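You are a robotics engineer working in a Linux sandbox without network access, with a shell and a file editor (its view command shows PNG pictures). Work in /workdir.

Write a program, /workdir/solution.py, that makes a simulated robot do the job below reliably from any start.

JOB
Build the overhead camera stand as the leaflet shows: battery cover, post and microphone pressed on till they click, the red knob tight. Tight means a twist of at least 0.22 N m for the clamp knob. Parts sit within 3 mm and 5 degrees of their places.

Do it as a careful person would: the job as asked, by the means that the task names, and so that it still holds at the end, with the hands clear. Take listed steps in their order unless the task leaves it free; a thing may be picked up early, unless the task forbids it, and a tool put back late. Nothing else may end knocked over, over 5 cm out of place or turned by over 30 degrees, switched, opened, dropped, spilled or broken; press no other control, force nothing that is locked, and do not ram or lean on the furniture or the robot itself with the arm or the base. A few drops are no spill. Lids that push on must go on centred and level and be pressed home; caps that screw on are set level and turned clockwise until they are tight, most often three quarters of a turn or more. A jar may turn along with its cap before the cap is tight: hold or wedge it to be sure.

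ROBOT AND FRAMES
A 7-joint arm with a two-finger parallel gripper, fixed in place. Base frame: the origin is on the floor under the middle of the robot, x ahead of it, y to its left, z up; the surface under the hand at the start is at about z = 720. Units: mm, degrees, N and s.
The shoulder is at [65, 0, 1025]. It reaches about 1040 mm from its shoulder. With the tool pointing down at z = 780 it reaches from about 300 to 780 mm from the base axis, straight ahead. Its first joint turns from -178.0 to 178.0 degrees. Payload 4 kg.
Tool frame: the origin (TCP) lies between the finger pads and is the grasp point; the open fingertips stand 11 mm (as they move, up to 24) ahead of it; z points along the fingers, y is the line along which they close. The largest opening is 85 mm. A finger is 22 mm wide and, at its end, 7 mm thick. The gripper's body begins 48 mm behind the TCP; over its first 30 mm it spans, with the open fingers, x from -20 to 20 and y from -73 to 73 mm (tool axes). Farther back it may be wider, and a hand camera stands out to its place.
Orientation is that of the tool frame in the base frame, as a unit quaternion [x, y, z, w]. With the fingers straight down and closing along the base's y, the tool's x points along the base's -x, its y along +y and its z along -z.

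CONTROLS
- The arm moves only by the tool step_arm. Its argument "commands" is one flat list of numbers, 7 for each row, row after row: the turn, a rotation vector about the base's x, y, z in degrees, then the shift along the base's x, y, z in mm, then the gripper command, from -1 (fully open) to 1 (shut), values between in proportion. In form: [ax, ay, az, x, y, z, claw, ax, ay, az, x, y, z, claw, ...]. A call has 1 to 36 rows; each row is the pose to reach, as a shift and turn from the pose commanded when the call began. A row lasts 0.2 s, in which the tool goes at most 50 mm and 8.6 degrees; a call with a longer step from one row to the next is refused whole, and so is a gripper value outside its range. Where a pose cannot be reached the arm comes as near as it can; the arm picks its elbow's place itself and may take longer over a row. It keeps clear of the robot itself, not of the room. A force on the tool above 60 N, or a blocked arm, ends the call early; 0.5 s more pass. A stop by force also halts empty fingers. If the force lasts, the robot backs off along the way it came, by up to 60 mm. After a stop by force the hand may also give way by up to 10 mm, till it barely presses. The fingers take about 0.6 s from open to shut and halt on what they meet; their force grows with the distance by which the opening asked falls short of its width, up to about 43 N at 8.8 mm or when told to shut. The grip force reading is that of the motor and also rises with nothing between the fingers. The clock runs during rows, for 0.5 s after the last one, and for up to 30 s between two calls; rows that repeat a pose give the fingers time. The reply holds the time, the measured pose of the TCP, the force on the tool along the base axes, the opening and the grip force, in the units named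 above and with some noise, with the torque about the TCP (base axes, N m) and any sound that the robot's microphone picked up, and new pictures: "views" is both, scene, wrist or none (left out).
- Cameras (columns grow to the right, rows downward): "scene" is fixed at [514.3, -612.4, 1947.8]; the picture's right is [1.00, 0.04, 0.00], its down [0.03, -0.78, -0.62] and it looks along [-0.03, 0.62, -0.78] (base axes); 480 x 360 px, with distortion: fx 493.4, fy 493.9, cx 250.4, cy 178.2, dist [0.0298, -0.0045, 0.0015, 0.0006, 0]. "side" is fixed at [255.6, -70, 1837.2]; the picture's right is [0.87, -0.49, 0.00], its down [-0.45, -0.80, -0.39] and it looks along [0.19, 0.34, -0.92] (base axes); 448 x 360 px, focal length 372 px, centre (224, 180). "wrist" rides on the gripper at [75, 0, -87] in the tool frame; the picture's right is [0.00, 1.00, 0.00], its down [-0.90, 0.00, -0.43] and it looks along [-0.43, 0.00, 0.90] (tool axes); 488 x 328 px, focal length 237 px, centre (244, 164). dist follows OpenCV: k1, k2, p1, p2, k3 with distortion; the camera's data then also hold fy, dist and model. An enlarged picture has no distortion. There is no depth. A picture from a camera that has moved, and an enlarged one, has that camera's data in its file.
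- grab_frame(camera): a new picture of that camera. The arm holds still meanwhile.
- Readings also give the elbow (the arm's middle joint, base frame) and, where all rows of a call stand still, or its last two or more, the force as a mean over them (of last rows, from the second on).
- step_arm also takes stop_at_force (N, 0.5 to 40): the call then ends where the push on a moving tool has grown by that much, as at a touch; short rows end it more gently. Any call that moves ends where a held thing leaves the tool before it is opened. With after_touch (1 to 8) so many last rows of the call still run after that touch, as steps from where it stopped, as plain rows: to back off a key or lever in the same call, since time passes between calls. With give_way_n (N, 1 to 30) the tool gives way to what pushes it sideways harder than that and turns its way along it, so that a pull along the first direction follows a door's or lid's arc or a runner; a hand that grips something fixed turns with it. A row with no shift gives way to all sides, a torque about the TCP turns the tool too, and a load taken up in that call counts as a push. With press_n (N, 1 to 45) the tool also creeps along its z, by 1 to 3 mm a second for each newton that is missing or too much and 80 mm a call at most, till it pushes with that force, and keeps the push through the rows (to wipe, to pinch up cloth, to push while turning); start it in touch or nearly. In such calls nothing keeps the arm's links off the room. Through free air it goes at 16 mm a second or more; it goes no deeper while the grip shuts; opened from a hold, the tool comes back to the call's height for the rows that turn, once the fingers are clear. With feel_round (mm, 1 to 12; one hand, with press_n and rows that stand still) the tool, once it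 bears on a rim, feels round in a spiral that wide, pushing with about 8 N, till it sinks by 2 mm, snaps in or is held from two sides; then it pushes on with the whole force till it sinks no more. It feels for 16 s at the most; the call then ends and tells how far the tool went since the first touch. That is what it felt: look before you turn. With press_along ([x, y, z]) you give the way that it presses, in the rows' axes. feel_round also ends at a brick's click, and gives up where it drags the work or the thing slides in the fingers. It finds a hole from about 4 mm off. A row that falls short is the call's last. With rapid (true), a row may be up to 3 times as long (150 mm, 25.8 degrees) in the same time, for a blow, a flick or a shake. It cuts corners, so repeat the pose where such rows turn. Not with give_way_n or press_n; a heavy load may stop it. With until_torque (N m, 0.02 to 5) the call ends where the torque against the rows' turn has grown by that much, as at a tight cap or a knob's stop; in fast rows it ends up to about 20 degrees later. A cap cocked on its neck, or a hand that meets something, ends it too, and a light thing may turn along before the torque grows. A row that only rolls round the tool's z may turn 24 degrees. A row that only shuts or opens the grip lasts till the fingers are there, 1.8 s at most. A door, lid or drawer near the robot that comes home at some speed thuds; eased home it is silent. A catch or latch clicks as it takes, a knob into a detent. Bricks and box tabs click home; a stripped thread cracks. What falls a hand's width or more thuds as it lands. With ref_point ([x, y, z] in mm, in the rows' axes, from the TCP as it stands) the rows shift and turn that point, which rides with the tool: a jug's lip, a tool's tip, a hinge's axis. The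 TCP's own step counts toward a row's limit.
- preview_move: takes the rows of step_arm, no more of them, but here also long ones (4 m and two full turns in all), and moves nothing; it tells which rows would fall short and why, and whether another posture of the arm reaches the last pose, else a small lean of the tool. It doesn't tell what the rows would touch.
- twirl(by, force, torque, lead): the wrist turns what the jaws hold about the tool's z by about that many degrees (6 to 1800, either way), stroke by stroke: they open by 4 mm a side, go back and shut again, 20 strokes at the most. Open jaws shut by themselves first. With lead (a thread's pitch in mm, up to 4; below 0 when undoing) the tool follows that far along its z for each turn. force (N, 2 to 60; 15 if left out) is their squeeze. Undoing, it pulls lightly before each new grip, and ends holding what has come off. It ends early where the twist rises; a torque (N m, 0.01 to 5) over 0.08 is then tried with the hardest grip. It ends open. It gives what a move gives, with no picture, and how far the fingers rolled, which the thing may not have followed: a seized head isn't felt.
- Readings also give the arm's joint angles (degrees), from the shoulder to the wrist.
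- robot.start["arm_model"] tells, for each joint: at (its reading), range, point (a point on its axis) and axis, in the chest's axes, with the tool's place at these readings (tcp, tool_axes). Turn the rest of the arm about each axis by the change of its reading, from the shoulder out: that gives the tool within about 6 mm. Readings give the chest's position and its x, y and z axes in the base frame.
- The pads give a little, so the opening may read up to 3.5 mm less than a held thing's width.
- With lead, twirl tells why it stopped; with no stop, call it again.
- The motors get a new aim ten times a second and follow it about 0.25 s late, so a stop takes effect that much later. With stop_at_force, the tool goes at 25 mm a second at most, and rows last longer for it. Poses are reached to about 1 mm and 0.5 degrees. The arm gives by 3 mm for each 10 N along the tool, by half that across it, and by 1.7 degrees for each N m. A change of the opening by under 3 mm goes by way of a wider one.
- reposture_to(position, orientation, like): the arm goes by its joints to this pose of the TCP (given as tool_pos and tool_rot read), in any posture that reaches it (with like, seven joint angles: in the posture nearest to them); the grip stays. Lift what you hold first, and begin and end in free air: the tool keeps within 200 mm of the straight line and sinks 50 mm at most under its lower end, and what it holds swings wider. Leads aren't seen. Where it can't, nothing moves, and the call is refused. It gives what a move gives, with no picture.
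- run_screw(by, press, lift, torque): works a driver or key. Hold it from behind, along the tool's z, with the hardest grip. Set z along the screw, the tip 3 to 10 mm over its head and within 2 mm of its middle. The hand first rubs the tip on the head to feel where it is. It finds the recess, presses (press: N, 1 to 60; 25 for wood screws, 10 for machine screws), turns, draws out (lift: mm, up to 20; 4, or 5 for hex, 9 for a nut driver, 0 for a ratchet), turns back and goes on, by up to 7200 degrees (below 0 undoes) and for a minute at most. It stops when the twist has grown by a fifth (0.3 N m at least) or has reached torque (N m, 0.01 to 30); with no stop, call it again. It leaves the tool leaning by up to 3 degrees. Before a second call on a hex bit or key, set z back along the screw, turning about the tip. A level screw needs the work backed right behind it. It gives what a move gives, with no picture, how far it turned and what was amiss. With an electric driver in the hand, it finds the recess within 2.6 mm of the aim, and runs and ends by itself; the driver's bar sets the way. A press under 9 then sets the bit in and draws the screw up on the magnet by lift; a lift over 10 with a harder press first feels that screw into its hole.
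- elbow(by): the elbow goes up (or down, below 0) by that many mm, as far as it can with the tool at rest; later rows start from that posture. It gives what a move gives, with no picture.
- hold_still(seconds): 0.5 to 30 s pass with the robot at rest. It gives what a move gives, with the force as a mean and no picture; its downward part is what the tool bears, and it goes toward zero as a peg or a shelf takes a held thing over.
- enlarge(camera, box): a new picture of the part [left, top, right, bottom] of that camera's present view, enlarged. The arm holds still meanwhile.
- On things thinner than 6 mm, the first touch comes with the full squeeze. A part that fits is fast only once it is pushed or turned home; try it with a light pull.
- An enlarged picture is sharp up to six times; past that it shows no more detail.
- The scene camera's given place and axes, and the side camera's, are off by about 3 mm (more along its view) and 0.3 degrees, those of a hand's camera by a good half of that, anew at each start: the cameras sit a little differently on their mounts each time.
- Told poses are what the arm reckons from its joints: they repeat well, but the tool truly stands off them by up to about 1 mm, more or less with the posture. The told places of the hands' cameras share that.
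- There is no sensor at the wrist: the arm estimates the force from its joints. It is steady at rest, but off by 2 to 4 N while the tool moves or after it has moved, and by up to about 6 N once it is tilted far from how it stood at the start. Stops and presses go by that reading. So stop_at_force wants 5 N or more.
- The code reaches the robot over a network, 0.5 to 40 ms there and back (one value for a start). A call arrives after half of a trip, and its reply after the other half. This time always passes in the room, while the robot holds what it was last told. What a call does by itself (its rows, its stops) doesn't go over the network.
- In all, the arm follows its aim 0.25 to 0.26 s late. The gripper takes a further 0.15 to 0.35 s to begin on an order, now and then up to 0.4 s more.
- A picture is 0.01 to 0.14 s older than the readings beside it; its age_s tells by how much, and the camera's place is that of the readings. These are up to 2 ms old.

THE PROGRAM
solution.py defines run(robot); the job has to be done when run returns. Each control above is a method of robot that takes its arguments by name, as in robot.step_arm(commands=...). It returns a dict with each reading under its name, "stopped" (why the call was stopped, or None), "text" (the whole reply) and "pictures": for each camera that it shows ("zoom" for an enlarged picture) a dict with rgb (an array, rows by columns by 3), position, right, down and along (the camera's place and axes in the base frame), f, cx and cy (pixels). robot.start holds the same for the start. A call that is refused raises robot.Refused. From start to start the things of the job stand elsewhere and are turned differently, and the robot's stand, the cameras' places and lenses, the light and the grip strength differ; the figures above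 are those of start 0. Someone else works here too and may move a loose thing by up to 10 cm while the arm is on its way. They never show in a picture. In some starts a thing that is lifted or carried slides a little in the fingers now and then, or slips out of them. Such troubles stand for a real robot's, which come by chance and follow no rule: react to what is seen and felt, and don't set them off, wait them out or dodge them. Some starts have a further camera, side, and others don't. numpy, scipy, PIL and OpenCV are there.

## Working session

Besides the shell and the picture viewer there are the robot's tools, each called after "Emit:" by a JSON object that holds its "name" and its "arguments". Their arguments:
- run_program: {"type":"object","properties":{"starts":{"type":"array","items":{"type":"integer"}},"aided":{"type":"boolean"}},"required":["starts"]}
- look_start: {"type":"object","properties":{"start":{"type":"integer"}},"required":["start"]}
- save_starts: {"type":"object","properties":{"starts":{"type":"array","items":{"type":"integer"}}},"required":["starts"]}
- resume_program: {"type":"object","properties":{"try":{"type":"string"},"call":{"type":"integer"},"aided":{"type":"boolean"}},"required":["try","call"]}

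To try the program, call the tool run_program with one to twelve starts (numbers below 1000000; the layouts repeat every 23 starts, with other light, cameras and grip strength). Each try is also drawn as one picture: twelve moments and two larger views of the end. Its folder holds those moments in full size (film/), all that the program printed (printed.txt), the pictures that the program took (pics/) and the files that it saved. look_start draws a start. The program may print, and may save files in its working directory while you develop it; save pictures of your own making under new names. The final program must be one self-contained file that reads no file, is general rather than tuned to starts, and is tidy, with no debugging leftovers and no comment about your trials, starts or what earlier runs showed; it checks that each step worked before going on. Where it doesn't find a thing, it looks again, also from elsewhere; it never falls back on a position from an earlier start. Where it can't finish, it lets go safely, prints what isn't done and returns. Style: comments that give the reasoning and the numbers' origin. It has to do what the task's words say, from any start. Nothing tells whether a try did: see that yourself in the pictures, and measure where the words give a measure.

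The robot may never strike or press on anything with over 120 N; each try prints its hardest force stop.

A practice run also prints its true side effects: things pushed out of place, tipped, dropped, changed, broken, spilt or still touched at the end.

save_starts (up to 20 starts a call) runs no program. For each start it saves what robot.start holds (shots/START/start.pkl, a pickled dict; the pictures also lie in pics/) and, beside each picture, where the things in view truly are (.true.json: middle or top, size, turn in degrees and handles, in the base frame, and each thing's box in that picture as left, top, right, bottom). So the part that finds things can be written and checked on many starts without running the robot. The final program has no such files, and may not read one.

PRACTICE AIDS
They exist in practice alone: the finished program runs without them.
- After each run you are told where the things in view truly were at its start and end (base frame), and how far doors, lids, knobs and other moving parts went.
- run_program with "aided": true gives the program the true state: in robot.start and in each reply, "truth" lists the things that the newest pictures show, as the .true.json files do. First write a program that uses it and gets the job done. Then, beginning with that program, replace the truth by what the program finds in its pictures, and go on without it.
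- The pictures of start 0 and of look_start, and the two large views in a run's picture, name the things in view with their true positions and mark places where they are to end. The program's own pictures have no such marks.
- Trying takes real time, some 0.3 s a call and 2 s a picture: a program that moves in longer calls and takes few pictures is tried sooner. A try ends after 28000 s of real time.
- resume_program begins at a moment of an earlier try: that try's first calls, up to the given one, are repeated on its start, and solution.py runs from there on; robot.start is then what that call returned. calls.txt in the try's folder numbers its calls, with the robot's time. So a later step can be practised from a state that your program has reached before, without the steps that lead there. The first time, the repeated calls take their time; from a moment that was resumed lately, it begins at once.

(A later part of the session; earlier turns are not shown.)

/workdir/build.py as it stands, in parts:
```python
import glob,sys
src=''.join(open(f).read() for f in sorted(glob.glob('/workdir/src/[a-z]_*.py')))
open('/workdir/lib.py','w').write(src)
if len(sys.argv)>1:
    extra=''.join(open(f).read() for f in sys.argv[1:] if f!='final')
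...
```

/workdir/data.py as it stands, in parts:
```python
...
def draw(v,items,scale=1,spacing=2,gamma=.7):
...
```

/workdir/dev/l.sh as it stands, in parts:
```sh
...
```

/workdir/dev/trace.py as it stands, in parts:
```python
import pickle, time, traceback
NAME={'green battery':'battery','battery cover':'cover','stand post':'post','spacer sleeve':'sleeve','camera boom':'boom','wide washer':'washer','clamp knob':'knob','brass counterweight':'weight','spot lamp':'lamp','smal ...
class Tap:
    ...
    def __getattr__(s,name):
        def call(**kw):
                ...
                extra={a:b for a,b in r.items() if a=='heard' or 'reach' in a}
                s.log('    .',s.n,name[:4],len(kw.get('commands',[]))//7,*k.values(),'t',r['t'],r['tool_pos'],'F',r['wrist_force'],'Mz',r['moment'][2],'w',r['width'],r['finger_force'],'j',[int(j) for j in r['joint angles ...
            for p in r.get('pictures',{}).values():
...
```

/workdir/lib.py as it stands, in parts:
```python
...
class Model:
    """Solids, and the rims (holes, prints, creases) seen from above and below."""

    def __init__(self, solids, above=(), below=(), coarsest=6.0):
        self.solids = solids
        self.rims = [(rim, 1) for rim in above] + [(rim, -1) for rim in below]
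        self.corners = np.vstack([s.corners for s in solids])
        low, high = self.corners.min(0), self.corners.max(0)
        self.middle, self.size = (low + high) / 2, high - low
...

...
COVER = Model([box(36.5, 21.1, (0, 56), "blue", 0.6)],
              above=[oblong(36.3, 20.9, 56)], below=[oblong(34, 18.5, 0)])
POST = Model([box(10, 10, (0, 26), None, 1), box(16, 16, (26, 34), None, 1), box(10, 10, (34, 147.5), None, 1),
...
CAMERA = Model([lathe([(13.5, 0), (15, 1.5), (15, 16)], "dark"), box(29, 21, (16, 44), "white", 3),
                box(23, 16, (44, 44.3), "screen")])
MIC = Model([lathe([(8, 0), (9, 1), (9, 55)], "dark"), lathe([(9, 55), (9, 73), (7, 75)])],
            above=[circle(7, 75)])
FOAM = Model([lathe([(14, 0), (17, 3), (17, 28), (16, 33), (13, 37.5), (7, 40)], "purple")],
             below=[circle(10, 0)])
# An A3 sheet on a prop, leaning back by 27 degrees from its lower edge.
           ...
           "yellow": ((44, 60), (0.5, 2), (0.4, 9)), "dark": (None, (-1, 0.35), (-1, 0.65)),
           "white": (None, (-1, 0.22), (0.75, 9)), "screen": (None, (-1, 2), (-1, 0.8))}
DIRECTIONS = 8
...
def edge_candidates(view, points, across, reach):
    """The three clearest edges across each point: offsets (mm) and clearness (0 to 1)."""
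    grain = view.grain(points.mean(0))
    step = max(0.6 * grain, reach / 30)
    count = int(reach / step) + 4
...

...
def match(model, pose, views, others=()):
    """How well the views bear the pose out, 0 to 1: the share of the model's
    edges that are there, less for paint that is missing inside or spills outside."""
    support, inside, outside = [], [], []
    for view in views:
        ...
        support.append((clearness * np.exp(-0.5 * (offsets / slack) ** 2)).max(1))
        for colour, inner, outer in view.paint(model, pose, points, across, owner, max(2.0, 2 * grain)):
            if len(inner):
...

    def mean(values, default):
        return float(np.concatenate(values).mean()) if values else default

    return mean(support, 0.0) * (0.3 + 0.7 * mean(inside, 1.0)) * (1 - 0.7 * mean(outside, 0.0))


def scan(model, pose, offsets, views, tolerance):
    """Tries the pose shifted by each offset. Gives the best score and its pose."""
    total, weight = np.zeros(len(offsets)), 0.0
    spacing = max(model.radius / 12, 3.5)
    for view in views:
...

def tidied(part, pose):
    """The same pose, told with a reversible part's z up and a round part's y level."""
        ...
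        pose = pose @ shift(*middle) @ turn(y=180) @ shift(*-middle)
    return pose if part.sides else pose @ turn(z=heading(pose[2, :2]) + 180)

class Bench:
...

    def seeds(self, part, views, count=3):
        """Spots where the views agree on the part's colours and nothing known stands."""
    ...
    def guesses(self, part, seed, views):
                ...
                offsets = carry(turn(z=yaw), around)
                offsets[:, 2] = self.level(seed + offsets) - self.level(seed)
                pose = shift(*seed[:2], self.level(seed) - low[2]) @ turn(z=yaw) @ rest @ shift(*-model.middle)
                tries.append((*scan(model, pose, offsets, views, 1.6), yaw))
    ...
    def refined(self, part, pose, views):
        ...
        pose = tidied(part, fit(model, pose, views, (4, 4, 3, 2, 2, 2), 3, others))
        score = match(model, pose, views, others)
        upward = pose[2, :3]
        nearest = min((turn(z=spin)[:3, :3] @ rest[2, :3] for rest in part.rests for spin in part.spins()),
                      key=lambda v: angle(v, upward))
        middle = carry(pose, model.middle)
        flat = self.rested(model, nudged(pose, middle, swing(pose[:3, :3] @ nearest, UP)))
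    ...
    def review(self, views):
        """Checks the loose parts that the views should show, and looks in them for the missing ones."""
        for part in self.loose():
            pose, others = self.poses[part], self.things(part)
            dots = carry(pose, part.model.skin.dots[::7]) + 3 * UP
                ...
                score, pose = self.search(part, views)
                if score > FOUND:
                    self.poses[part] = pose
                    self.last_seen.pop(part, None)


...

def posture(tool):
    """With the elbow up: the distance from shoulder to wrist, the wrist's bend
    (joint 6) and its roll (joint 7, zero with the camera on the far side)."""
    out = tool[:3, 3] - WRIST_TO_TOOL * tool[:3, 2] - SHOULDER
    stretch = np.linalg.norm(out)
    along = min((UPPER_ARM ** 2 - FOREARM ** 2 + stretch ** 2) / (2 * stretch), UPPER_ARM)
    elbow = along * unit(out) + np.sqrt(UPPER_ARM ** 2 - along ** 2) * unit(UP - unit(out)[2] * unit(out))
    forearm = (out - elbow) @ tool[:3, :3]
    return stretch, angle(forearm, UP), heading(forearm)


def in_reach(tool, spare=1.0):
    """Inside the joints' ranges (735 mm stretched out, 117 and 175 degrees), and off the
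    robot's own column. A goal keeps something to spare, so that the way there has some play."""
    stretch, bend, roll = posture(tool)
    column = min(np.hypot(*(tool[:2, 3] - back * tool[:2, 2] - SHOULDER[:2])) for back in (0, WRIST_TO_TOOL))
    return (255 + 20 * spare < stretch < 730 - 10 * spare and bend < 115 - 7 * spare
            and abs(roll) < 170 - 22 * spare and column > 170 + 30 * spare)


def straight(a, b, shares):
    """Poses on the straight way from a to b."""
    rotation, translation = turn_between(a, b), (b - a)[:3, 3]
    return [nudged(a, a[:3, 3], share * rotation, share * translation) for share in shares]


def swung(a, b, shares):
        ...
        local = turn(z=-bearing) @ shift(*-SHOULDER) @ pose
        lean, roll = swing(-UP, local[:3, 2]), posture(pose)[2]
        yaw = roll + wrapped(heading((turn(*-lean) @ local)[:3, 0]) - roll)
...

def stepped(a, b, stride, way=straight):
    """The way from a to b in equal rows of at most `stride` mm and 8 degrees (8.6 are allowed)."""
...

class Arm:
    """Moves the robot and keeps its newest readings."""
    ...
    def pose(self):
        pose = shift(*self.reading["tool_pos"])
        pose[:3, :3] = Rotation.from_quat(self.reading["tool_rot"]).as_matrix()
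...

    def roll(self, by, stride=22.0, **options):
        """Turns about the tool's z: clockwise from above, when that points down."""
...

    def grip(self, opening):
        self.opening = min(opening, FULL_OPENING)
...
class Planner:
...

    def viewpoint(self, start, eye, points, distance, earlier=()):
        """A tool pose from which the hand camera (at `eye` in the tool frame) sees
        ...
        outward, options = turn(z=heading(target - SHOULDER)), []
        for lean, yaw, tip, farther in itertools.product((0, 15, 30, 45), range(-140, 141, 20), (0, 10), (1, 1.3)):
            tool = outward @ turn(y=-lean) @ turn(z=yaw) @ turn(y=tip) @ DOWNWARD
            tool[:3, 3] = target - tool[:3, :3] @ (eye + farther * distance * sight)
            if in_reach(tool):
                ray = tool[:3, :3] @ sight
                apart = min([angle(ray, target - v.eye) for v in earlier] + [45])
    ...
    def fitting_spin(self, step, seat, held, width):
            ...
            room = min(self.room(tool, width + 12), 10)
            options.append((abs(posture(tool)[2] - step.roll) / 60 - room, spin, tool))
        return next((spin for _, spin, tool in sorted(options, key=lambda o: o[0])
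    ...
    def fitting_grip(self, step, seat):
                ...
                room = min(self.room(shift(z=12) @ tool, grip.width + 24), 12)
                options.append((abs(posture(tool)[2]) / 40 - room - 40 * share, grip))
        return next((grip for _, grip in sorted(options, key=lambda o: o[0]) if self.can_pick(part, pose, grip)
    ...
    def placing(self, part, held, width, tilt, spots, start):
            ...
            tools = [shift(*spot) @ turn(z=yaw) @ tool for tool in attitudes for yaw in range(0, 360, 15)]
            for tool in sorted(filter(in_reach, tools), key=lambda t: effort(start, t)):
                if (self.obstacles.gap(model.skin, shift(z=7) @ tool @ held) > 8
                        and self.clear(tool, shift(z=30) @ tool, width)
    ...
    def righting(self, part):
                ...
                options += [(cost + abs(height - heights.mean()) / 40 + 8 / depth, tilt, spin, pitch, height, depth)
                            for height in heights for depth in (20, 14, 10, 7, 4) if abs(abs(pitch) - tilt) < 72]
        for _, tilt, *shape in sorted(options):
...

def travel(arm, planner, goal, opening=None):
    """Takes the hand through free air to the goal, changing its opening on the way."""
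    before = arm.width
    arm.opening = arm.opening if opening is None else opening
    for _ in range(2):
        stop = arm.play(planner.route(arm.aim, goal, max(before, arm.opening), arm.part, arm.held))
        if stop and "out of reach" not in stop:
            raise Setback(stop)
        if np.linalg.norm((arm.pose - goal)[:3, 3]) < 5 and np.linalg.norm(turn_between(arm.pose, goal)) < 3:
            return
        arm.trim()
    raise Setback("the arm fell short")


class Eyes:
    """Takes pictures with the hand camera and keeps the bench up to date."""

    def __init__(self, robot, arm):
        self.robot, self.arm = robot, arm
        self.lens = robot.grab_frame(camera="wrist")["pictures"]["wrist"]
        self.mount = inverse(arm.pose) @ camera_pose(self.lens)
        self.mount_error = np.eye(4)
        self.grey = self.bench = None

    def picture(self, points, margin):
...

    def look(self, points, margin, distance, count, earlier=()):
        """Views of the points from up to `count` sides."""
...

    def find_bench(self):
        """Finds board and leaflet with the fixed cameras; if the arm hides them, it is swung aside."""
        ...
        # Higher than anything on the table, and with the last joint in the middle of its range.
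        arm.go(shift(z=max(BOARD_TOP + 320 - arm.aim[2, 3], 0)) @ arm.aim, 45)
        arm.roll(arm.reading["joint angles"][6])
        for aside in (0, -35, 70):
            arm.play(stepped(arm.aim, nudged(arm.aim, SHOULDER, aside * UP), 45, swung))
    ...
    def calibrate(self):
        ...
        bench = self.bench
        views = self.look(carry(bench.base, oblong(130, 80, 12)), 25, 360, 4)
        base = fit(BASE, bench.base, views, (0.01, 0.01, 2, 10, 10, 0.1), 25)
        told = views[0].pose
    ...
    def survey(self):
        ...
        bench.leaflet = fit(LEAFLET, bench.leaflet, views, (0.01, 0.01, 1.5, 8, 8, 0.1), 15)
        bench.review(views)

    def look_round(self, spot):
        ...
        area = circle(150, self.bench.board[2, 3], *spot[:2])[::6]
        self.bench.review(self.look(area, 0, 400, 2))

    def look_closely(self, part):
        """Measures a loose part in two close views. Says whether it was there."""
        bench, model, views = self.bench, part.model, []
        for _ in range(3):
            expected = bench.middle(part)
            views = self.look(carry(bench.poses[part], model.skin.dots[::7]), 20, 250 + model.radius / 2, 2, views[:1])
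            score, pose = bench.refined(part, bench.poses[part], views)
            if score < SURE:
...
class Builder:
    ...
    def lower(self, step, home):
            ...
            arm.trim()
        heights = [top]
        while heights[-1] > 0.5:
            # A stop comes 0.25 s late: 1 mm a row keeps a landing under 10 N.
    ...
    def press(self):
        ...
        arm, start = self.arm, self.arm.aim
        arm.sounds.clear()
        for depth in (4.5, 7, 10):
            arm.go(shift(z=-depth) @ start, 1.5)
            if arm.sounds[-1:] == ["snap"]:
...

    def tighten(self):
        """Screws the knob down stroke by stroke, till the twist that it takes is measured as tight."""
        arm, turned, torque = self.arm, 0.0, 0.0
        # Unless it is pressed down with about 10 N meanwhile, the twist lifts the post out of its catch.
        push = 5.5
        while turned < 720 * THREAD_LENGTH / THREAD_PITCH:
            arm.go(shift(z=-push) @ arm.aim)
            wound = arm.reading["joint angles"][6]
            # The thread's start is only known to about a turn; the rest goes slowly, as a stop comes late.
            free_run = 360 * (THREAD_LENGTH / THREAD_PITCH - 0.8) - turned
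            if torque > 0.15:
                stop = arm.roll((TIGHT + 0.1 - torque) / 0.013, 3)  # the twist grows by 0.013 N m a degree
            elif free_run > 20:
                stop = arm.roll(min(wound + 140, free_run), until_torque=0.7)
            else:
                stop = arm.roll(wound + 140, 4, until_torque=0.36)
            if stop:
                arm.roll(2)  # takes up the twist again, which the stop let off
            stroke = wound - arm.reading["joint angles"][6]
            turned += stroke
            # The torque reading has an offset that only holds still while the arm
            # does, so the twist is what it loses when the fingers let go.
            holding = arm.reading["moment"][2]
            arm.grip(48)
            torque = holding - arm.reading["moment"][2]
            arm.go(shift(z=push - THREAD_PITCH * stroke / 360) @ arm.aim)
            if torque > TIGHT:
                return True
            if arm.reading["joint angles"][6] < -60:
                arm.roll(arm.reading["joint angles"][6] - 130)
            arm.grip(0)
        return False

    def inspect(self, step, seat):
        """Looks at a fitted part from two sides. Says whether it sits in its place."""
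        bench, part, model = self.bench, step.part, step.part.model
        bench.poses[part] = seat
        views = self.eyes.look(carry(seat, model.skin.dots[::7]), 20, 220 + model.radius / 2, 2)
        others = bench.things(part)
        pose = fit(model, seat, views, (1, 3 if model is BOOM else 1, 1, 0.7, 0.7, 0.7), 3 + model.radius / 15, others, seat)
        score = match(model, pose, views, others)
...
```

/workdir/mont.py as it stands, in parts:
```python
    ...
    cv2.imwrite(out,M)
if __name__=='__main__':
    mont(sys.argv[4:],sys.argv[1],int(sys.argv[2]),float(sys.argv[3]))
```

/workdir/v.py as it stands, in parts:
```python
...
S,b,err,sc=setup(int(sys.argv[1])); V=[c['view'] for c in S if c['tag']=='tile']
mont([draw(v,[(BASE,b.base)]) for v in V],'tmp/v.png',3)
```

```bash
cd /workdir && grep -m3 " w 25.6" runs/016_start2/log.txt | cut -c1-150; cat > tr.py <<'E'
from lib import *
import pickle,sys,time
from mont import mont
from data import draw
np.set_printoptions(suppress=True,precision=2,linewidth=150)
MOD={k.lower():v for k,v in list(globals().items()) if isinstance(v,Model)}
class Run:
    def __init__(s,name):
        d=pickle.load(open(f'/workdir/runs/{name}/trace.pkl','rb')); s.shots={c['n']:c for c in d['shots']}; s.states=d['states']; s.fits=d['fits']
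    def state(s,n,name=None):
        ks=[k for k in s.states if k[0]<=n and name in (None,k[1])]
        return s.states[ks[-1]]
    def bench(s,n,name=None):
        st=s.state(n,name); b=Bench(st['board'],st['leaflet']); b.base=st['base']; b.poses={PARTS[k]:v for k,v in st['poses'].items()}; b.built=[PARTS[k] for k in st['built']]; return b
    def tool(s,n):
        c=s.shots[n]; T=shift(*c['tool_pos']); T[:3,:3]=c['tool_R']; return T
    def view(s,n,err=None):
        c=dict(s.shots[n]); c['rgb']=cv2.imdecode(c['png'],1); st=s.state(10**9)
        if c['cam']!='wrist': return View(c,camera_pose(c))
        v=View(c,camera_pose(c)@(st['error'] if err is None else err),[(fingers(min(85,round(c['width']))),s.tool(n))]); v.n=n
        if st['grey'] is not None: v.grey=st['grey']
        return v
    def ns(s,tag): return [n for n,c in s.shots.items() if tag in c['tag']]
    def best(s,n):
        f=[f for f in s.fits if n in f[4]]
        by={}
        for x in f:
            if x[2] not in by or x[5]>by[x[2]][5]: by[x[2]]=x
        return list(by.values())
    def show(s,n,overlay=True,scale=1):
        b=s.best(n); im=draw(s.view(n),[(MOD[x[2]],x[3]) for x in b] if overlay else [],scale)
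        cv2.putText(im,'%d %s %s'%(n,s.shots[n]['tag'].split('/')[-1],' '.join('%.2f'%x[5] for x in b)),(3,12),0,.45,(0,0,255),1); return im
if __name__=='__main__':
    ims=[]
    for a in sys.argv[1:]:
        if 'start' in a: R=Run(a)
        elif a.lstrip('-').isdigit(): ims.append(R.show(abs(int(a)),a[0]!='-'))
        else: ims+=[R.show(n) for n in R.ns(a)]
    mont(ims[:12],'tmp/v.png',3 if len(ims)!=4 else 2)
E
python3 - <<'E'
from tr import *
R=Run('016_start2'); ns=R.ns('look_closely:cover'); print(ns)
ims=[R.show(n,False) for n in ns[:8]]
R=Run('016_start7'); b=R.bench(40)
p=b.board@shift(-350,70,0)
for n in R.ns('survey'):
    v=R.view(n)
    if v.sees(p[None,:3,3]+[0,0,40])[0]:
        im=draw(v,[],3); u=(v.pixels(p[:3,3]+[0,0,40])*3).astype(int); ims.append(cv2.getRectSubPix(im,(488,328),tuple(map(float,u)))); print(n,match(MIC,p,[v],b.things()))
mont(ims[:12],'tmp/v.png',4,.75)
E
cat > dev/p6.py <<'E'
def run(robot):
    arm=Arm(robot)
    def show(t):
        r=arm.reading; print(t,r['t'],r['tool_pos'],[int(j) for j in r['joint angles']],r['elbow'][2],np.round(posture(arm.pose)),(r['stopped'] or '')[:50],{k:v for k,v in r.items() if 'elbow' in k and k!='elbow' or 'reach' in k} or '')
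    show('start')
    arm.reading=robot.elbow(by=200); show('elbow'); print(arm.reading['text'][-200:])
    P=shift(450,100,1000)@DOWNWARD
    arm.reading=robot.reposture_to(position=P[:3,3].tolist(),orientation=Rotation.from_matrix(P[:3,:3]).as_quat().tolist(),like=[14,25,0,90,0,65,0]); arm.trim(); show('repo')
    arm.roll(120); show('roll'); arm.reading=robot.elbow(by=200); show('elbow'); arm.go(arm.aim); show('stay')
    arm.roll(-240); show('roll'); arm.play([arm.aim]*15); show('stay');arm.reading=robot.elbow(by=200); show('elbow'); arm.reading=robot.elbow(by=200); show('elbow')
    arm.roll(240,8); show('slowroll'); arm.reading=robot.elbow(by=200); show('elbow')
    P=arm.aim@turn(z=-240); j=list(arm.reading['joint angles']); j[6]+=240
    arm.reading=robot.reposture_to(position=P[:3,3].tolist(),orientation=Rotation.from_matrix(P[:3,:3]).as_quat().tolist(),like=j); arm.trim(); show('repo')
    arm.reading=robot.twirl(by=500); show('twirl')
E
python3 build.py dev/p6.py
```

```text
[88, 90, 106, 108, 187, 189, 205, 207, 223, 225]
20 0.2611755590863001
26 0.26247843050081854
```

View /workdir/tmp/v.png

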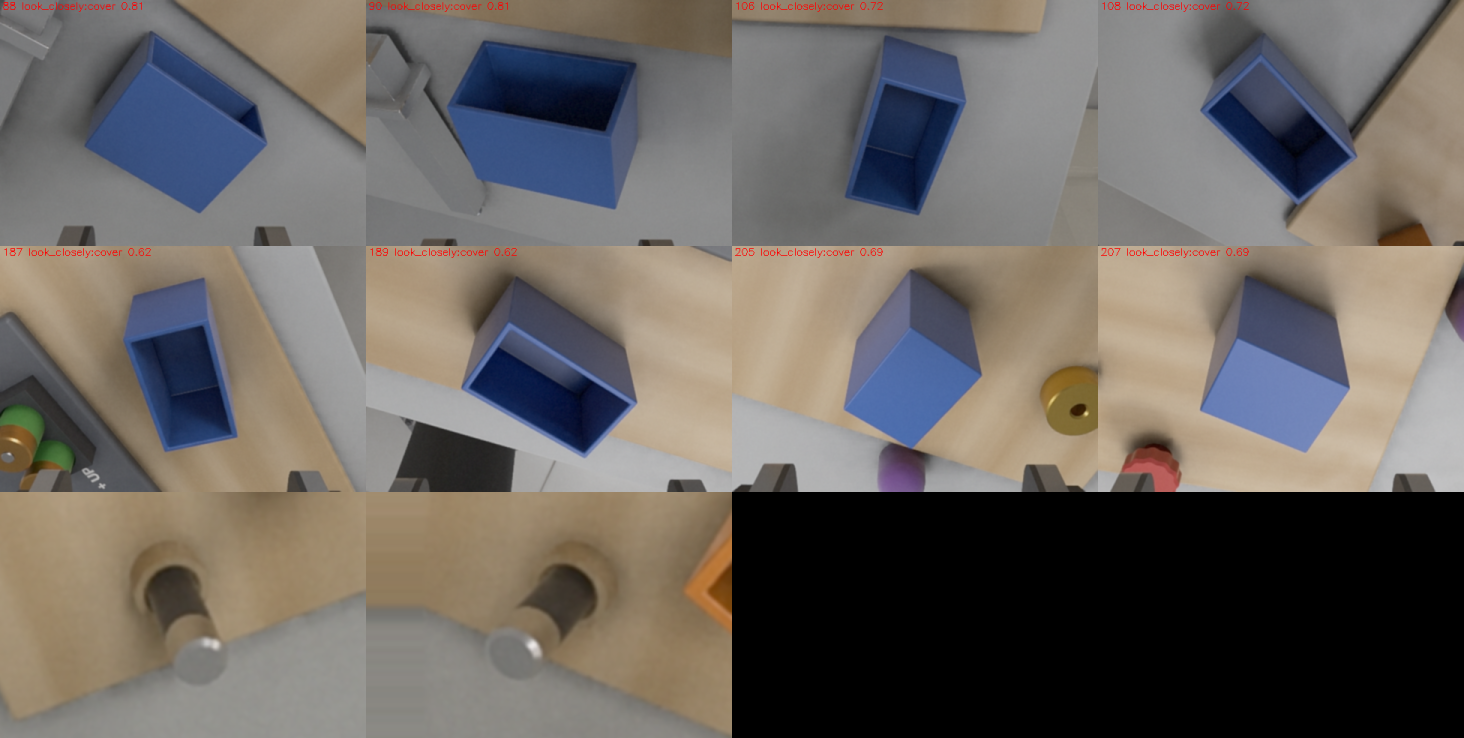

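Emit:
{"name": "run_program", "arguments": {"starts": [3], "aided": true}}

```text
start 3: the program ran to its end; ended at 50 s after 13 calls; force stops 0; side effects: none; picture: runs/017_start3/film.png
truly, at the start (base frame, mm): green battery middle [322.0, 199.0, 757.0], turned -2.0 degrees; green battery middle [288.0, 566.0, 757.0], turned 98.0 degrees; spacer sleeve middle [329.0, 525.0, 778.0], turned -98.0 degrees; camera boom middle [170.0, 312.0, 751.0], turned 132.0 degrees; wide washer middle [523.0, 56.0, 741.0], turned -45.0 degrees; brass counterweight middle [795.0, 65.0, 743.0], turned 139.0 degrees; spot lamp middle [764.0, -18.0, 736.0], turned 82.0 degrees; small camera middle [351.0, 125.0, 754.0], turned 84.0 degrees; foam windscreen middle [544.0, -53.0, 752.0], turned 68.0 degrees; battery cover middle [107.0, 511.0, 754.0], turned 0.0 degrees; stand post middle [131.0, 624.0, 733.0], turned 135.0 degrees; clamp knob middle [697.0, -81.0, 736.0], turned 109.0 degrees; pencil microphone middle [240.0, 537.0, 769.0], turned -45.0 degrees; camera parts board middle [438.0, 240.0, 740.0], turned -45.0 degrees; camera stand base middle [477.0, 279.0, 752.0], turned -45.0 degrees
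truly, at the end (base frame, mm): green battery middle [322.0, 199.0, 757.0], turned -2.0 degrees; green battery middle [288.0, 566.0, 757.0], turned 98.0 degrees; spacer sleeve middle [329.0, 525.0, 778.0], turned -98.0 degrees; camera boom middle [170.0, 312.0, 751.0], turned 132.0 degrees; wide washer middle [523.0, 56.0, 741.0], turned -45.0 degrees; brass counterweight middle [795.0, 65.0, 743.0], turned 139.0 degrees; spot lamp middle [764.0, -18.0, 736.0], turned 82.0 degrees; small camera middle [351.0, 125.0, 754.0], turned 84.0 degrees; foam windscreen middle [544.0, -53.0, 752.0], turned 68.0 degrees; battery cover middle [107.0, 511.0, 754.0], turned 0.0 degrees; stand post middle [131.0, 624.0, 733.0], turned 135.0 degrees; clamp knob middle [697.0, -81.0, 736.0], turned 109.0 degrees; pencil microphone middle [240.0, 537.0, 769.0], turned -45.0 degrees; camera parts board middle [438.0, 240.0, 740.0], turned -45.0 degrees; camera stand base middle [477.0, 279.0, 752.0], turned -45.0 degrees
start 0.0 [453.6, 70.6, 1068.4] [-33, 23, -64, 86, 21, 83, 148] 1412.2 [530.  79. 170.]  
elbow 1.6 [453.7, 70.6, 1068.7] [-22, 17, -43, 86, 11, 80, 157] 1428.1 [530.  79. 170.]  {'out of reach, approached as far as the arm can': 'row 1'}
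1.9, 80.7, 157.9]
elbow: [168.8, -52.0, 1428.1]
out of reach, approached as far as the arm can: row 1
chest position: [0.1, 0.0, 1024.6]
chest axes: [[1.0, 0.0, 0.0], [0.0, 1.0, 0.0], [0.0, 0.0, 1.0]]
repo 10.8 [450.0, 99.7, 1000.4] [22, 15, 11, 97, -3, 67, -10] 1430.1 [489.  67. -15.]  
roll 12.8 [449.7, 101.0, 1000.0] [67, 44, 98, 99, -44, 89, -85] 1318.1 [ 488.   67. -135.]  
elbow 15.4 [449.7, 100.1, 1000.2] [46, 17, 42, 98, -12, 68, -120] 1424.2 [ 489.   67. -135.]  {'out of reach, approached as far as the arm can': 'row 1'}
stay 16.1 [449.6, 100.1, 1000.1] [46, 17, 42, 98, -12, 68, -120] 1424.2 [ 488.   67. -135.]  
roll 20.1 [449.7, 100.4, 1000.3] [-34, 45, -91, 95, 45, 86, 59] 1322.0 [489.  67. 106.]  
stay 23.6 [449.7, 100.3, 1000.1] [-34, 45, -90, 95, 45, 86, 59] 1322.1 [489.  67. 105.]  
elbow 26.6 [449.8, 100.4, 1000.4] [-4, 17, -24, 96, 7, 67, 98] 1427.0 [489.  67. 106.]  {'out of reach, approached as far as the arm can': 'row 1'}
elbow 27.4 [449.8, 100.3, 1000.2] [-4, 17, -24, 96, 7, 67, 98] 1427.0 [489.  67. 106.]  {'out of reach, approached as far as the arm can': 'row 1'}
slowroll 34.1 [449.8, 99.7, 1000.4] [27, 15, 17, 97, -4, 67, -128] 1430.0 [ 487.   67. -134.]  
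elbow 34.9 [449.9, 99.6, 1000.2] [27, 15, 17, 97, -4, 67, -128] 1430.0 [ 488.   67. -134.]  {'out of reach, approached as far as the arm can': 'row 1'}
repo 47.7 [450.1, 99.4, 1000.3] [27, 15, 17, 97, -5, 67, 111] 1430.1 [489.  67. 105.]  
twirl 50.3 [450.1, 99.4, 1000.3] [27, 15, 17, 97, -5, 67, 111] 1430.3 [489.  67. 105.] the jaws are shut, and hold nothing
```

```bash
cd /workdir && dev/l.sh 016_start3 389 440 260 | grep -v "step 1 t" | sed 's/ j \[[^]]*\]//' | head -40
```

```text
 . 389 step 10 0.7 t 597.1 [481.5,324.8,934.1] F [-0.2,0.9,-1.5] Mz -0.04 w 36.8 34.1 STOP 8: the torque grew by the amount asked; the c {'heard': 'pop'}
 . 391 step 2 t 599.2 [481.7,324.7,934.0] F [-1.0,0.7,-0.3] Mz 0.0 w 48.6 0.1 {'heard': 'snap'}
 . 393 step 2 t 601.8 [481.4,324.8,939.6] F [0.0,1.9,0.1] Mz -0.09 w 36.8 33.7 
 . 395 step 6 0.7 t 603.3 [482.2,324.3,939.0] F [-0.6,1.0,0.8] Mz -0.17 w 36.8 33.8 STOP 2: the torque grew by the amount asked; the c {'heard': 'pop'}
 . 397 step 2 t 605.4 [482.2,324.2,939.0] F [-1.3,1.2,-0.1] Mz -0.05 w 48.6 0.1 {'heard': 'snap'}
 . 399 step 2 t 608.1 [482.9,324.5,947.1] F [-0.1,-0.2,4.3] Mz -0.11 w 0.0 24.1 
 . 401 step 5 0.7 t 609.8 [483.1,325.3,947.3] F [-1.5,0.0,1.9] Mz 0.02 w 0.0 27.2 STOP 2: the held thing left the tool; the commande 
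 . 403 step 2 t 611.9 [483.7,325.6,947.1] F [-0.8,1.0,-1.3] Mz 0.0 w 48.3 0.0 
 . 405 step 2 t 614.1 [483.4,325.8,953.2] F [-0.9,0.0,-0.8] Mz 0.01 w 0.0 24.8 
 . 407 step 6 t 616.6 [483.4,325.7,947.2] F [0.3,1.4,0.3] Mz 0.06 w 0.0 25.1 
 . 408 step 2 t 618.1 [483.5,325.9,947.1] F [-0.5,1.0,-0.9] Mz -0.2 w 48.3 0.1 
 . 410 step 2 t 620.4 [483.7,326.0,952.7] F [-1.5,1.2,-1.1] Mz -0.12 w 0.0 26.4 
 . 412 step 5 t 622.6 [483.0,325.6,947.1] F [-2.3,0.9,0.9] Mz -0.02 w 0.0 26.1 
 . 413 step 2 t 624.1 [483.6,325.4,946.9] F [-2.2,2.2,-0.5] Mz 0.0 w 48.3 0.0 
 . 415 step 10 t 627.9 [484.0,325.8,952.6] F [-0.7,0.3,-0.2] Mz -0.05 w 48.3 0.0 
 . 416 step 2 t 629.6 [483.4,325.7,952.5] F [-1.5,0.3,0.1] Mz 0.15 w 0.0 27.5 
 . 418 step 10 0.7 t 633.6 [483.1,326.2,947.3] F [-0.2,1.2,2.2] Mz -0.03 w 0.0 27.7 
 . 419 step 2 t 635.0 [484.3,325.5,946.5] F [-0.3,0.7,0.7] Mz -0.06 w 48.3 0.0 
 . 421 step 9 t 638.8 [484.3,324.9,952.0] F [0.6,0.9,-0.2] Mz -0.14 w 48.3 0.1 
 . 422 step 2 t 640.3 [484.0,325.4,951.8] F [1.1,0.9,-0.4] Mz -0.08 w 0.0 27.1 
 . 424 step 9 0.7 t 644.2 [483.7,325.6,947.3] F [0.2,0.8,2.8] Mz -0.08 w 0.0 27.2 
 . 425 step 2 t 645.7 [483.5,325.1,946.1] F [-1.3,0.1,-0.5] Mz -0.14 w 48.3 0.0 
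 . 427 step 9 t 649.7 [483.7,326.0,951.8] F [-1.3,0.9,-0.4] Mz -0.18 w 48.3 0.1 
 . 428 step 2 t 651.2 [484.1,325.5,951.4] F [-0.1,0.6,0.0] Mz -0.16 w 0.0 27.5 
 . 430 step 3 0.7 t 653.2 [483.9,325.8,947.1] F [-1.1,1.6,2.1] Mz -0.02 w 0.0 24.2 
 . 431 step 2 t 654.9 [483.6,325.5,946.4] F [0.2,0.8,-1.7] Mz -0.05 w 48.0 0.1 
 . 433 step 2 t 657.0 [483.5,325.3,951.5] F [-0.1,1.5,-2.2] Mz -0.04 w 0.0 26.9 
 . 435 step 1 0.7 t 658.5 [484.2,325.2,947.3] F [-0.4,0.8,1.5] Mz -0.06 w 0.0 27.1 
 . 436 step 2 t 659.8 [483.6,325.9,946.3] F [-0.1,0.7,0.8] Mz -0.13 w 48.3 0.1 
 . 438 step 2 t 661.9 [483.6,325.9,951.7] F [0.1,1.3,-0.8] Mz -0.11 w 0.0 27.5 
 . 440 step 36 0.36 t 670.3 [484.1,325.4,947.1] F [1.2,0.8,3.0] Mz -0.17 w 0.0 27.4 
```

```bash
cd /workdir && cat > ed.py <<'E'
def sub(f,*pairs):
    import glob
    p=glob.glob('/workdir/src/%s_*.py'%f)[0] if len(f)==1 else f; s=open(p).read()
    for a,b in zip(pairs[::2],pairs[1::2]):
        if isinstance(a,tuple):
            i=s.index(a[0]); j=s.index(a[1],i+1) if a[1] else len(s); s=s[:i]+b+s[j:]
        else:
            assert s.count(a)==1,(s.count(a),a)
            s=s.replace(a,b)
    open(p,'w').write(s)
E
python3 - <<'E'
from ed import sub
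sub('a','''    """Solids, and the rims (holes, prints, creases) seen from above and below."""

    def __init__(self, solids, above=(), below=(), coarsest=6.0):
        self.solids = solids
        self.rims = [(rim, 1) for rim in above] + [(rim, -1) for rim in below]
''','''    """Solids, and the rims (holes, prints, creases) seen from above and below.
    plain: lines on its top that show no edge, but would if it were upside down."""

    def __init__(self, solids, above=(), below=(), plain=(), coarsest=6.0):
        self.solids, self.plain = solids, plain
        self.rims = [(rim, 1) for rim in above] + [(rim, -1) for rim in below]
''')
sub('b',"below=[oblong(34, 18.5, 0)])","below=[oblong(34, 18.5, 0)], plain=[oblong(34, 18.5, 56)])",
"below=[circle(10, 0)])","below=[circle(10, 0)], plain=[circle(10, 40)])",
'(9, 55)], "dark")','(9, 55)], "black")','(44, 44.3), "screen")','(44, 44.3), "black")')
sub('c','"screen":','"black":',
'''    edges that are there, less for paint that is missing inside or spills outside."""
    support, inside, outside = [], [], []''','''    edges that are there, less for edges that shouldn't be, and for paint that
    is missing inside or spills outside."""
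    def edge_at(view, points, across):
        slack = np.hypot(0.7, 0.6 * view.grain(points.mean(0)))
        offsets, clearness = edge_candidates(view, points, across, 2.5 * slack)
        return (clearness * np.exp(-0.5 * (offsets / slack) ** 2)).max(1)

    def mean(values, default):
        return float(np.concatenate(values).mean()) if values else default

    support, doubt, inside, outside = [], [], [], []''',
('''        grain = view.grain(points.mean(0))
        slack = np''','''        for colour, inner, outer in view.paint(model, pose, points, across, owner, max'''),
'''        support.append(edge_at(view, points, across))
        for line in model.plain:
            dots, along = spaced(carry(pose, line), model.spacing)
            if unit(view.eye - dots[0]) @ pose[:3, 2] > 0.3 and view.sees(dots, others).all():
                doubt.append(edge_at(view, dots, unit(np.cross(along, dots - view.eye))))
        grain = view.grain(points.mean(0))
''',
('''
    def mean(values, default):
        return float(np.concatenate(values).mean()) if values else default

    return''','\n\n\ndef scan'),'''    return (mean(support, 0.0) * (1 - 0.5 * mean(doubt, 0.0))
            * (0.3 + 0.7 * mean(inside, 1.0)) * (1 - 0.7 * mean(outside, 0.0)))''')
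sub('d',"count=3):","count=7):",
'''                offsets[:, 2] = self.level(seed + offsets) - self.level(seed)
''','''                # Over an edge it may rest on either level.
                levels = self.level(seed + offsets[:, None] + oblong(8, 8, 0)) - self.level(seed)
                offsets = np.unique(np.vstack([offsets + np.outer(z, UP) for z in (levels.min(1), levels.max(1))]), axis=0)
''',
'''        score = match(model, pose, views, others)
        upward''','''        score = match(model, pose, views, others)
        if model.plain:
            twin = tidied(part, fit(model, flipped(model, pose), views, (4, 4, 3, 2, 2, 2), 4, others))
            score, pose = max((score, pose), (match(model, twin, views, others), twin), key=lambda t: t[0])
        upward''',
('def tidied','    return pose if part.sides'),'''def flipped(model, pose):
    return pose @ shift(*model.middle) @ turn(y=180) @ shift(*-model.middle)


def tidied(part, pose):
    """The same pose, told with a reversible part's z up and a round part's y level."""
    if part.reversible and pose[2, 2] < -0.1:
        pose = flipped(part.model, pose)
''',
'''looks in them for the missing ones."""''','''looks in
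        them for the missing ones. Gives those finds that are doubtful."""
        doubtful = []''',
'''                if score > FOUND:
                    self.poses[part] = pose
                    self.last_seen.pop(part, None)
''','''                if score > GONE:
                    self.poses[part] = pose
                    doubtful += [part] * (score < (FOUND + SURE) / 2)
        return doubtful
''')
sub('e',('def posture','def straight'),'''def posture(tool):
    """With the elbow up: the distance from shoulder to wrist, the elbow's height, the wrist's
    bend (joint 6; below zero if bent upward) and its roll (joint 7; zero with the camera on the far side)."""
    out = tool[:3, 3] - WRIST_TO_TOOL * tool[:3, 2] - SHOULDER
    stretch = np.linalg.norm(out)
    rise = np.degrees(np.arcsin(out[2] / stretch))

    def corner(near, far):
        return np.degrees(np.arccos(np.clip((near ** 2 + stretch ** 2 - far ** 2) / (2 * near * stretch), -1, 1)))

    elbow = SHOULDER[2] + UPPER_ARM * np.sin(np.radians(rise + corner(UPPER_ARM, FOREARM)))
    forearm, _, above = (turn(z=heading(out)) @ turn(y=corner(FOREARM, UPPER_ARM) - rise))[:3, :3].T @ tool[:3, :3]
    # With a straight wrist, joints 5 and 7 can trade their turns; a little bias settles that.
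    return stretch, elbow, angle(forearm, UP) * -np.sign(above[2]), heading(forearm + 0.25 * above)


def in_reach(tool, spare=1.0):
    """Inside the joints' ranges (735 mm stretched out, 117 and 175 degrees) and off the robot's own
    column, with a wrist that needn't flip. A goal keeps something to spare, to give the way there some play."""
    stretch, _, bend, roll = posture(tool)
    column = min(np.hypot(*(tool[:2, 3] - back * tool[:2, 2] - SHOULDER[:2])) for back in (0, WRIST_TO_TOOL))
    return (255 + 15 * spare < stretch < 730 - 8 * spare and -12 + 10 * spare < bend < 115 - 6 * spare
            and abs(roll) < 170 - (22 if bend > 25 else 60) * spare and column > 170 + 30 * spare)


''',"posture(pose)[2]","posture(pose)[3]",
('def stepped','class Arm'),'''def effort(a, b, stride=45.0):
    """Roughly the rows that it takes from a to b. The tool may turn 8.6 degrees in a row; if the
    last joint has to turn faster than that, the arm helps it by swinging its elbow far aside."""
    turning = max(abs(posture(a)[3] - posture(b)[3]), np.linalg.norm(turn_between(a, b)))
    return max(np.linalg.norm((b - a)[:3, 3]) / stride, turning / 8)


def stepped(a, b, stride, way=straight):
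    """The way from a to b in equal rows of at most `stride` mm."""
    rough = way(a, b, np.linspace(0, 1, 7))
    count = int(6 * max(effort(p, q, stride) for p, q in zip(rough, rough[1:]))) + 1
    return way(a, b, np.arange(1, count + 1) / count)


''',
('    def roll(','    def grip('),'''    def roll(self, by, **options):
        """Turns about the tool's z: clockwise from above, when that points down."""
        count = int(abs(by) / 9) + 1
        return self.play([self.aim @ turn(z=by * k / count) for k in range(1, count + 1)], **options)

    def raise_elbow(self):
        """The arm lets its elbow drift aside; the reach is reckoned for an elbow that is up."""
        if self.reading["elbow"][2] < posture(self.aim)[1] - 20:
            self.reading = self.robot.elbow(by=200)
            self.trim()

    def untangle(self):
        """High up and in free air: goes by the joints into the plain posture, pointing down."""
        bearing = heading(self.aim[:3, 3] - SHOULDER)
        upright = Rotation.from_matrix((turn(z=bearing) @ DOWNWARD)[:3, :3])
        self.reading = self.robot.reposture_to(position=self.aim[:3, 3].tolist(), orientation=upright.as_quat().tolist(),
                                               like=[bearing, 20, 0, 90, 0, 70, 0])
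        self.trim()

''')
sub('f',"> 722:","> 724:","abs(posture(tool)[2] - step.roll)","abs(posture(tool)[3] - step.roll)","abs(posture(tool)[2]) / 40","abs(posture(tool)[3]) / 40",
"distance, earlier=()):","distance, earlier, yaws):","(0, 15, 30, 45), range(-140, 141, 20), (0","(0, 15, 30, 45), yaws, (0",
'''            if in_reach(tool):
                ray''','''            if in_reach(tool) and posture(tool)[2] > 20:
                ray''',
'''            for tool in sorted(filter(in_reach, tools), key=lambda t: effort(start, t)):
''','''            # The hand leans most freely sideways, so a part that is to be stood up later should lie that way.
            outward = unit((spot - SHOULDER) * (1, 1, 0))
            for tool in sorted(filter(in_reach, tools), key=lambda t: effort(start, t) + max(40 - posture(t)[2], 0)
                               + 60 * abs((t @ held)[:3, 2] @ outward)):
''')
sub('g',('def travel','class Eyes'),'''def travel(arm, planner, goal, opening=None):
    """Takes the hand through free air to the goal, changing its opening on the way."""
    def arrives(pose):
        stop = arm.play(planner.route(arm.aim, pose, widest, arm.part, arm.held))
        if stop and "out of reach" not in stop:
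            raise Setback(stop)
        arm.raise_elbow()
        return np.linalg.norm((arm.pose - pose)[:3, 3]) < 4 and np.linalg.norm(turn_between(arm.pose, pose)) < 2

    arm.opening = arm.opening if opening is None else opening
    widest = max(arm.width, arm.opening)
    if not (arrives(goal) or arrives(goal)):
        arrives(overhead(goal))
        arm.untangle()
        if not arrives(goal):
            raise Setback("the arm falls short")


def overhead(pose):
    """A resting pose in that direction, with room to swing: 400 mm up, at half the arm's reach."""
    return shift(*SHOULDER[:2], BOARD_TOP + 400) @ turn(z=heading(pose[:3, 3] - SHOULDER)) @ shift(380) @ DOWNWARD


''',
('    def look(','    def find_bench'),'''    def look(self, points, margin, distance, count, yaws=range(-140, 141, 20)):
        """Views of the points from up to `count` sides."""
        planner, views = Planner(self.bench), []
        for _ in range(count):
            tool = planner.viewpoint(self.arm.aim, self.mount[:3, 3], points, distance, views, yaws)
            if tool is not None:
                travel(self.arm, planner, tool)
                views.append(self.picture(points, margin))
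        return views

''',
'''        arm.go(shift(z=max(BOARD_TOP + 320 - arm.aim[2, 3], 0)) @ arm.aim, 45)
        arm.roll(arm.reading["joint angles"][6])
''','''        arm.play(straight(arm.aim, shift(z=max(BOARD_TOP + 320 - arm.aim[2, 3], 0)) @ arm.aim, np.linspace(0, 1, 8)))
        arm.roll(arm.reading["joint angles"][6])
        arm.raise_elbow()
''',
'''        views = self.look(carry(bench.base, oblong(130, 80, 12)), 25, 360, 4)
''','''        corners = carry(bench.base, oblong(130, 80, 12))
        views = [view for yaw in (-130, -45, 45, 130) for view in self.look(corners, 25, 360, 1, [yaw])]
''',
'''        bench.review(views)
''','''        for part in bench.review(views):
            self.look_closely(part)
''','''        self.bench.review(self.look(area, 0, 400, 2))
''','''        for part in self.bench.review(self.look(area, 0, 400, 2)):
            self.look_closely(part)
''',
"bench, model, views = self.bench, part.model, []","bench, model = self.bench, part.model",
'''            views = self.look(carry(bench.poses[part], model.skin.dots[::7]), 20, 250 + model.radius / 2, 2, views[:1])
''','''            count = 2 if bench.poses[part][2, 2] > 0.9 else 3  # to see which end of a lying part is which
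            views = self.look(carry(bench.poses[part], model.skin.dots[::7]), 20, 250 + model.radius / 2, count)
''',"in two close views","in close views")
sub('h','''        arm.sounds.clear()
        for depth''','''        for depth''','''        heights = [top]
''','''        arm.sounds.clear()
        heights = [top]
''',
('    def tighten','    def inspect'),'''    def tighten(self):
        """Screws the knob down stroke by stroke, till the twist that it takes is measured as tight."""
        arm, start = self.arm, self.arm.aim
        full_run = 360 * THREAD_LENGTH / THREAD_PITCH
        turned, wound, torques, strains = 0.0, 0.0, [0.0], []

        def on_knob(push):
            return shift(z=-push - THREAD_PITCH * min(turned, full_run + 360) / 360) @ start @ turn(z=wound)

        def twist(by):
            """Turns on, and says whether that seems to have taken more than the turns before."""
            nonlocal turned, wound
            arm.roll(by)
            turned, wound = turned + by, wound + by
            # Two rough measures: the reading, and how far the arm gives (1.7 degrees for each N m).
            strains.append(0.3 * arm.reading["moment"][2] + 0.7 * turn_between(arm.aim, arm.pose)[2] / 1.7)
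            return strains[-1] - np.median(strains) > 0.2

        # The last joint has to stay within 140 degrees of its middle.
        first, last = arm.reading["joint angles"][6] + np.array([-140, 140])
        while turned < 2 * full_run:
            # Unless it is pressed down with about 10 N, the twist lifts the post out of its
            # catch. A stop by torque would let that push off, so the end is felt for in steps.
            arm.go(on_knob(5.5))
            free_run = full_run - 330 - turned  # the thread may take up to a turn early
            if torques[-1] > 0.15:
                twist((TIGHT + 0.1 - torques[-1]) / 0.013)  # the twist grows by 0.013 N m a degree
            elif free_run > 0:
                twist(min(last - wound, free_run))
            else:
                while wound < last and not twist(10):
                    pass
            # The torque reading has an offset that only holds still while the arm
            # does, so the twist is what the reading loses when the fingers let go.
            holding = arm.reading["moment"][2]
            arm.grip(48)
            torques.append(holding - arm.reading["moment"][2])
            if torques[-1] > TIGHT or sum(torque > 0.15 for torque in torques) > 8:
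                break
            arm.go(on_knob(0))
            if wound > last - 30:
                arm.roll(first - wound)
                wound = first
            arm.grip(0)
        return max(torques) > TIGHT - 0.06

''')
sub('dev/trace.py',"'Mz',r['moment'][2],","'Mz',r['moment'][2],*(['yaw %.1f'%heading(Rotation.from_quat(r['tool_rot']).as_matrix()[:,0])] if 'tighten' in s.stack else []),","import pickle, time, traceback","import pickle, time, traceback\nnp.set_printoptions(suppress=True)")
E
python3 build.py dev/trace.py; cat > t5.py <<'E'
from tr import *
R=Run('016_start2'); part=PARTS['cover']
for ns in ((88,90),(106,108),(187,189),(205,207),(223,225)):
    b=R.bench(ns[0]-2,'look_closely'); V=[R.view(n) for n in ns]
    sc,p=b.refined(part,b.poses[part],V); q=flipped(COVER,p)
    print(ns,round(sc,2),p[:3,2],round(match(COVER,q,V),2),[t['tilt'] for t in R.shots[ns[0]]['truth'] if 'cover' in t['name']])
R=Run('016_start3'); ns=[n for n in R.ns('survey') if n<45]; b=R.bench(ns[-1]+1,'do'); b.poses={}
t=time.time(); d=b.review([R.view(n) for n in ns]); print([p.name for p in d],time.time()-t)
for p in b.poses: print(p.name,b.middle(p),round(angle(b.poses[p][:3,2],UP)),end='; ')
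E
export OMP_NUM_THREADS=1; (python3 t5.py > tmp/a.txt 2>&1 & python3 t3.py 0 1 2 3 4 5 6 7 | sed 's/[a-z]* *ok24[^|]*|//g' > tmp/b.txt 2>&1; wait); cat tmp/a.txt tmp/b.txt
```

```text
(88, 90) 0.82 [-0.01  1.    0.  ] 0.48 [90]
(106, 108) 0.76 [ 0. -0. -1.] 0.4 [180]
(187, 189) 0.62 [-0.  0. -1.] 0.33 [180]
(205, 207) 0.69 [0.25 0.97 0.  ] 0.55 [90]
(223, 225) 0.64 [-0.  0.  1.] 0.38 [0]
[] 23.799894332885742
cover [106.75 511.63 753.86] 10; sleeve [328.43 525.6  777.33] 0; foam [543.82 -54.75 742.26] 1; knob [697.05 -79.23 735.18] 61; first battery [287.38 567.3  756.31] 0; second battery [321.18 200.07 756.3 ] 0; boom [169.84 312.45 750.26] 0; lamp [763.46 -16.42 735.26] 0; weight [795.49  66.51 742.23] 0; mic [239.07 537.46 768.83] 0; washer [522.2   57.43 740.8 ] 0; camera [350.89 126.53 753.4 ] 0; post [129.48 625.96 732.75] 93; 0          lamp right(60->0 slant 16 pitch 70) 0.1s |   foam ok24/0 0.1s
1  second right(89->90 slant 10 pitch 100) 0.2s |           foam ok24/0 0.1s
2   cover right(90->90 slant 0 pitch 90) 0.0s | post right(93->90 slant 26 pitch 119) 0.1s |      lamp right(179->75 slant 49 pitch 130) 0.4s |   foam ok24/0 0.1s
3    post right(93->0 slant 23 pitch 70) 0.1s |    knob right(61->0 slant 11 pitch 50) 0.1s | weight right(0->0 slant 10 pitch 9) 0.2s |    foam ok24/0 0.1s
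4        knob right(0->0 slant 9 pitch 9) 0.2s |     foam ok24/0 0.1s
5   cover right(11->0 slant 13 pitch 19) 0.0s | post right(0->0 slant 9 pitch 9) 0.1s |         foam right(90->0 slant 24 pitch 70) 0.1s
6   cover right(11->0 slant 8 pitch 19) 0.0s |  sleeve right(90->0 slant 30 pitch 59) 0.0s |        foam ok24/0 0.1s
7             foam ok24/0 0.1s
```

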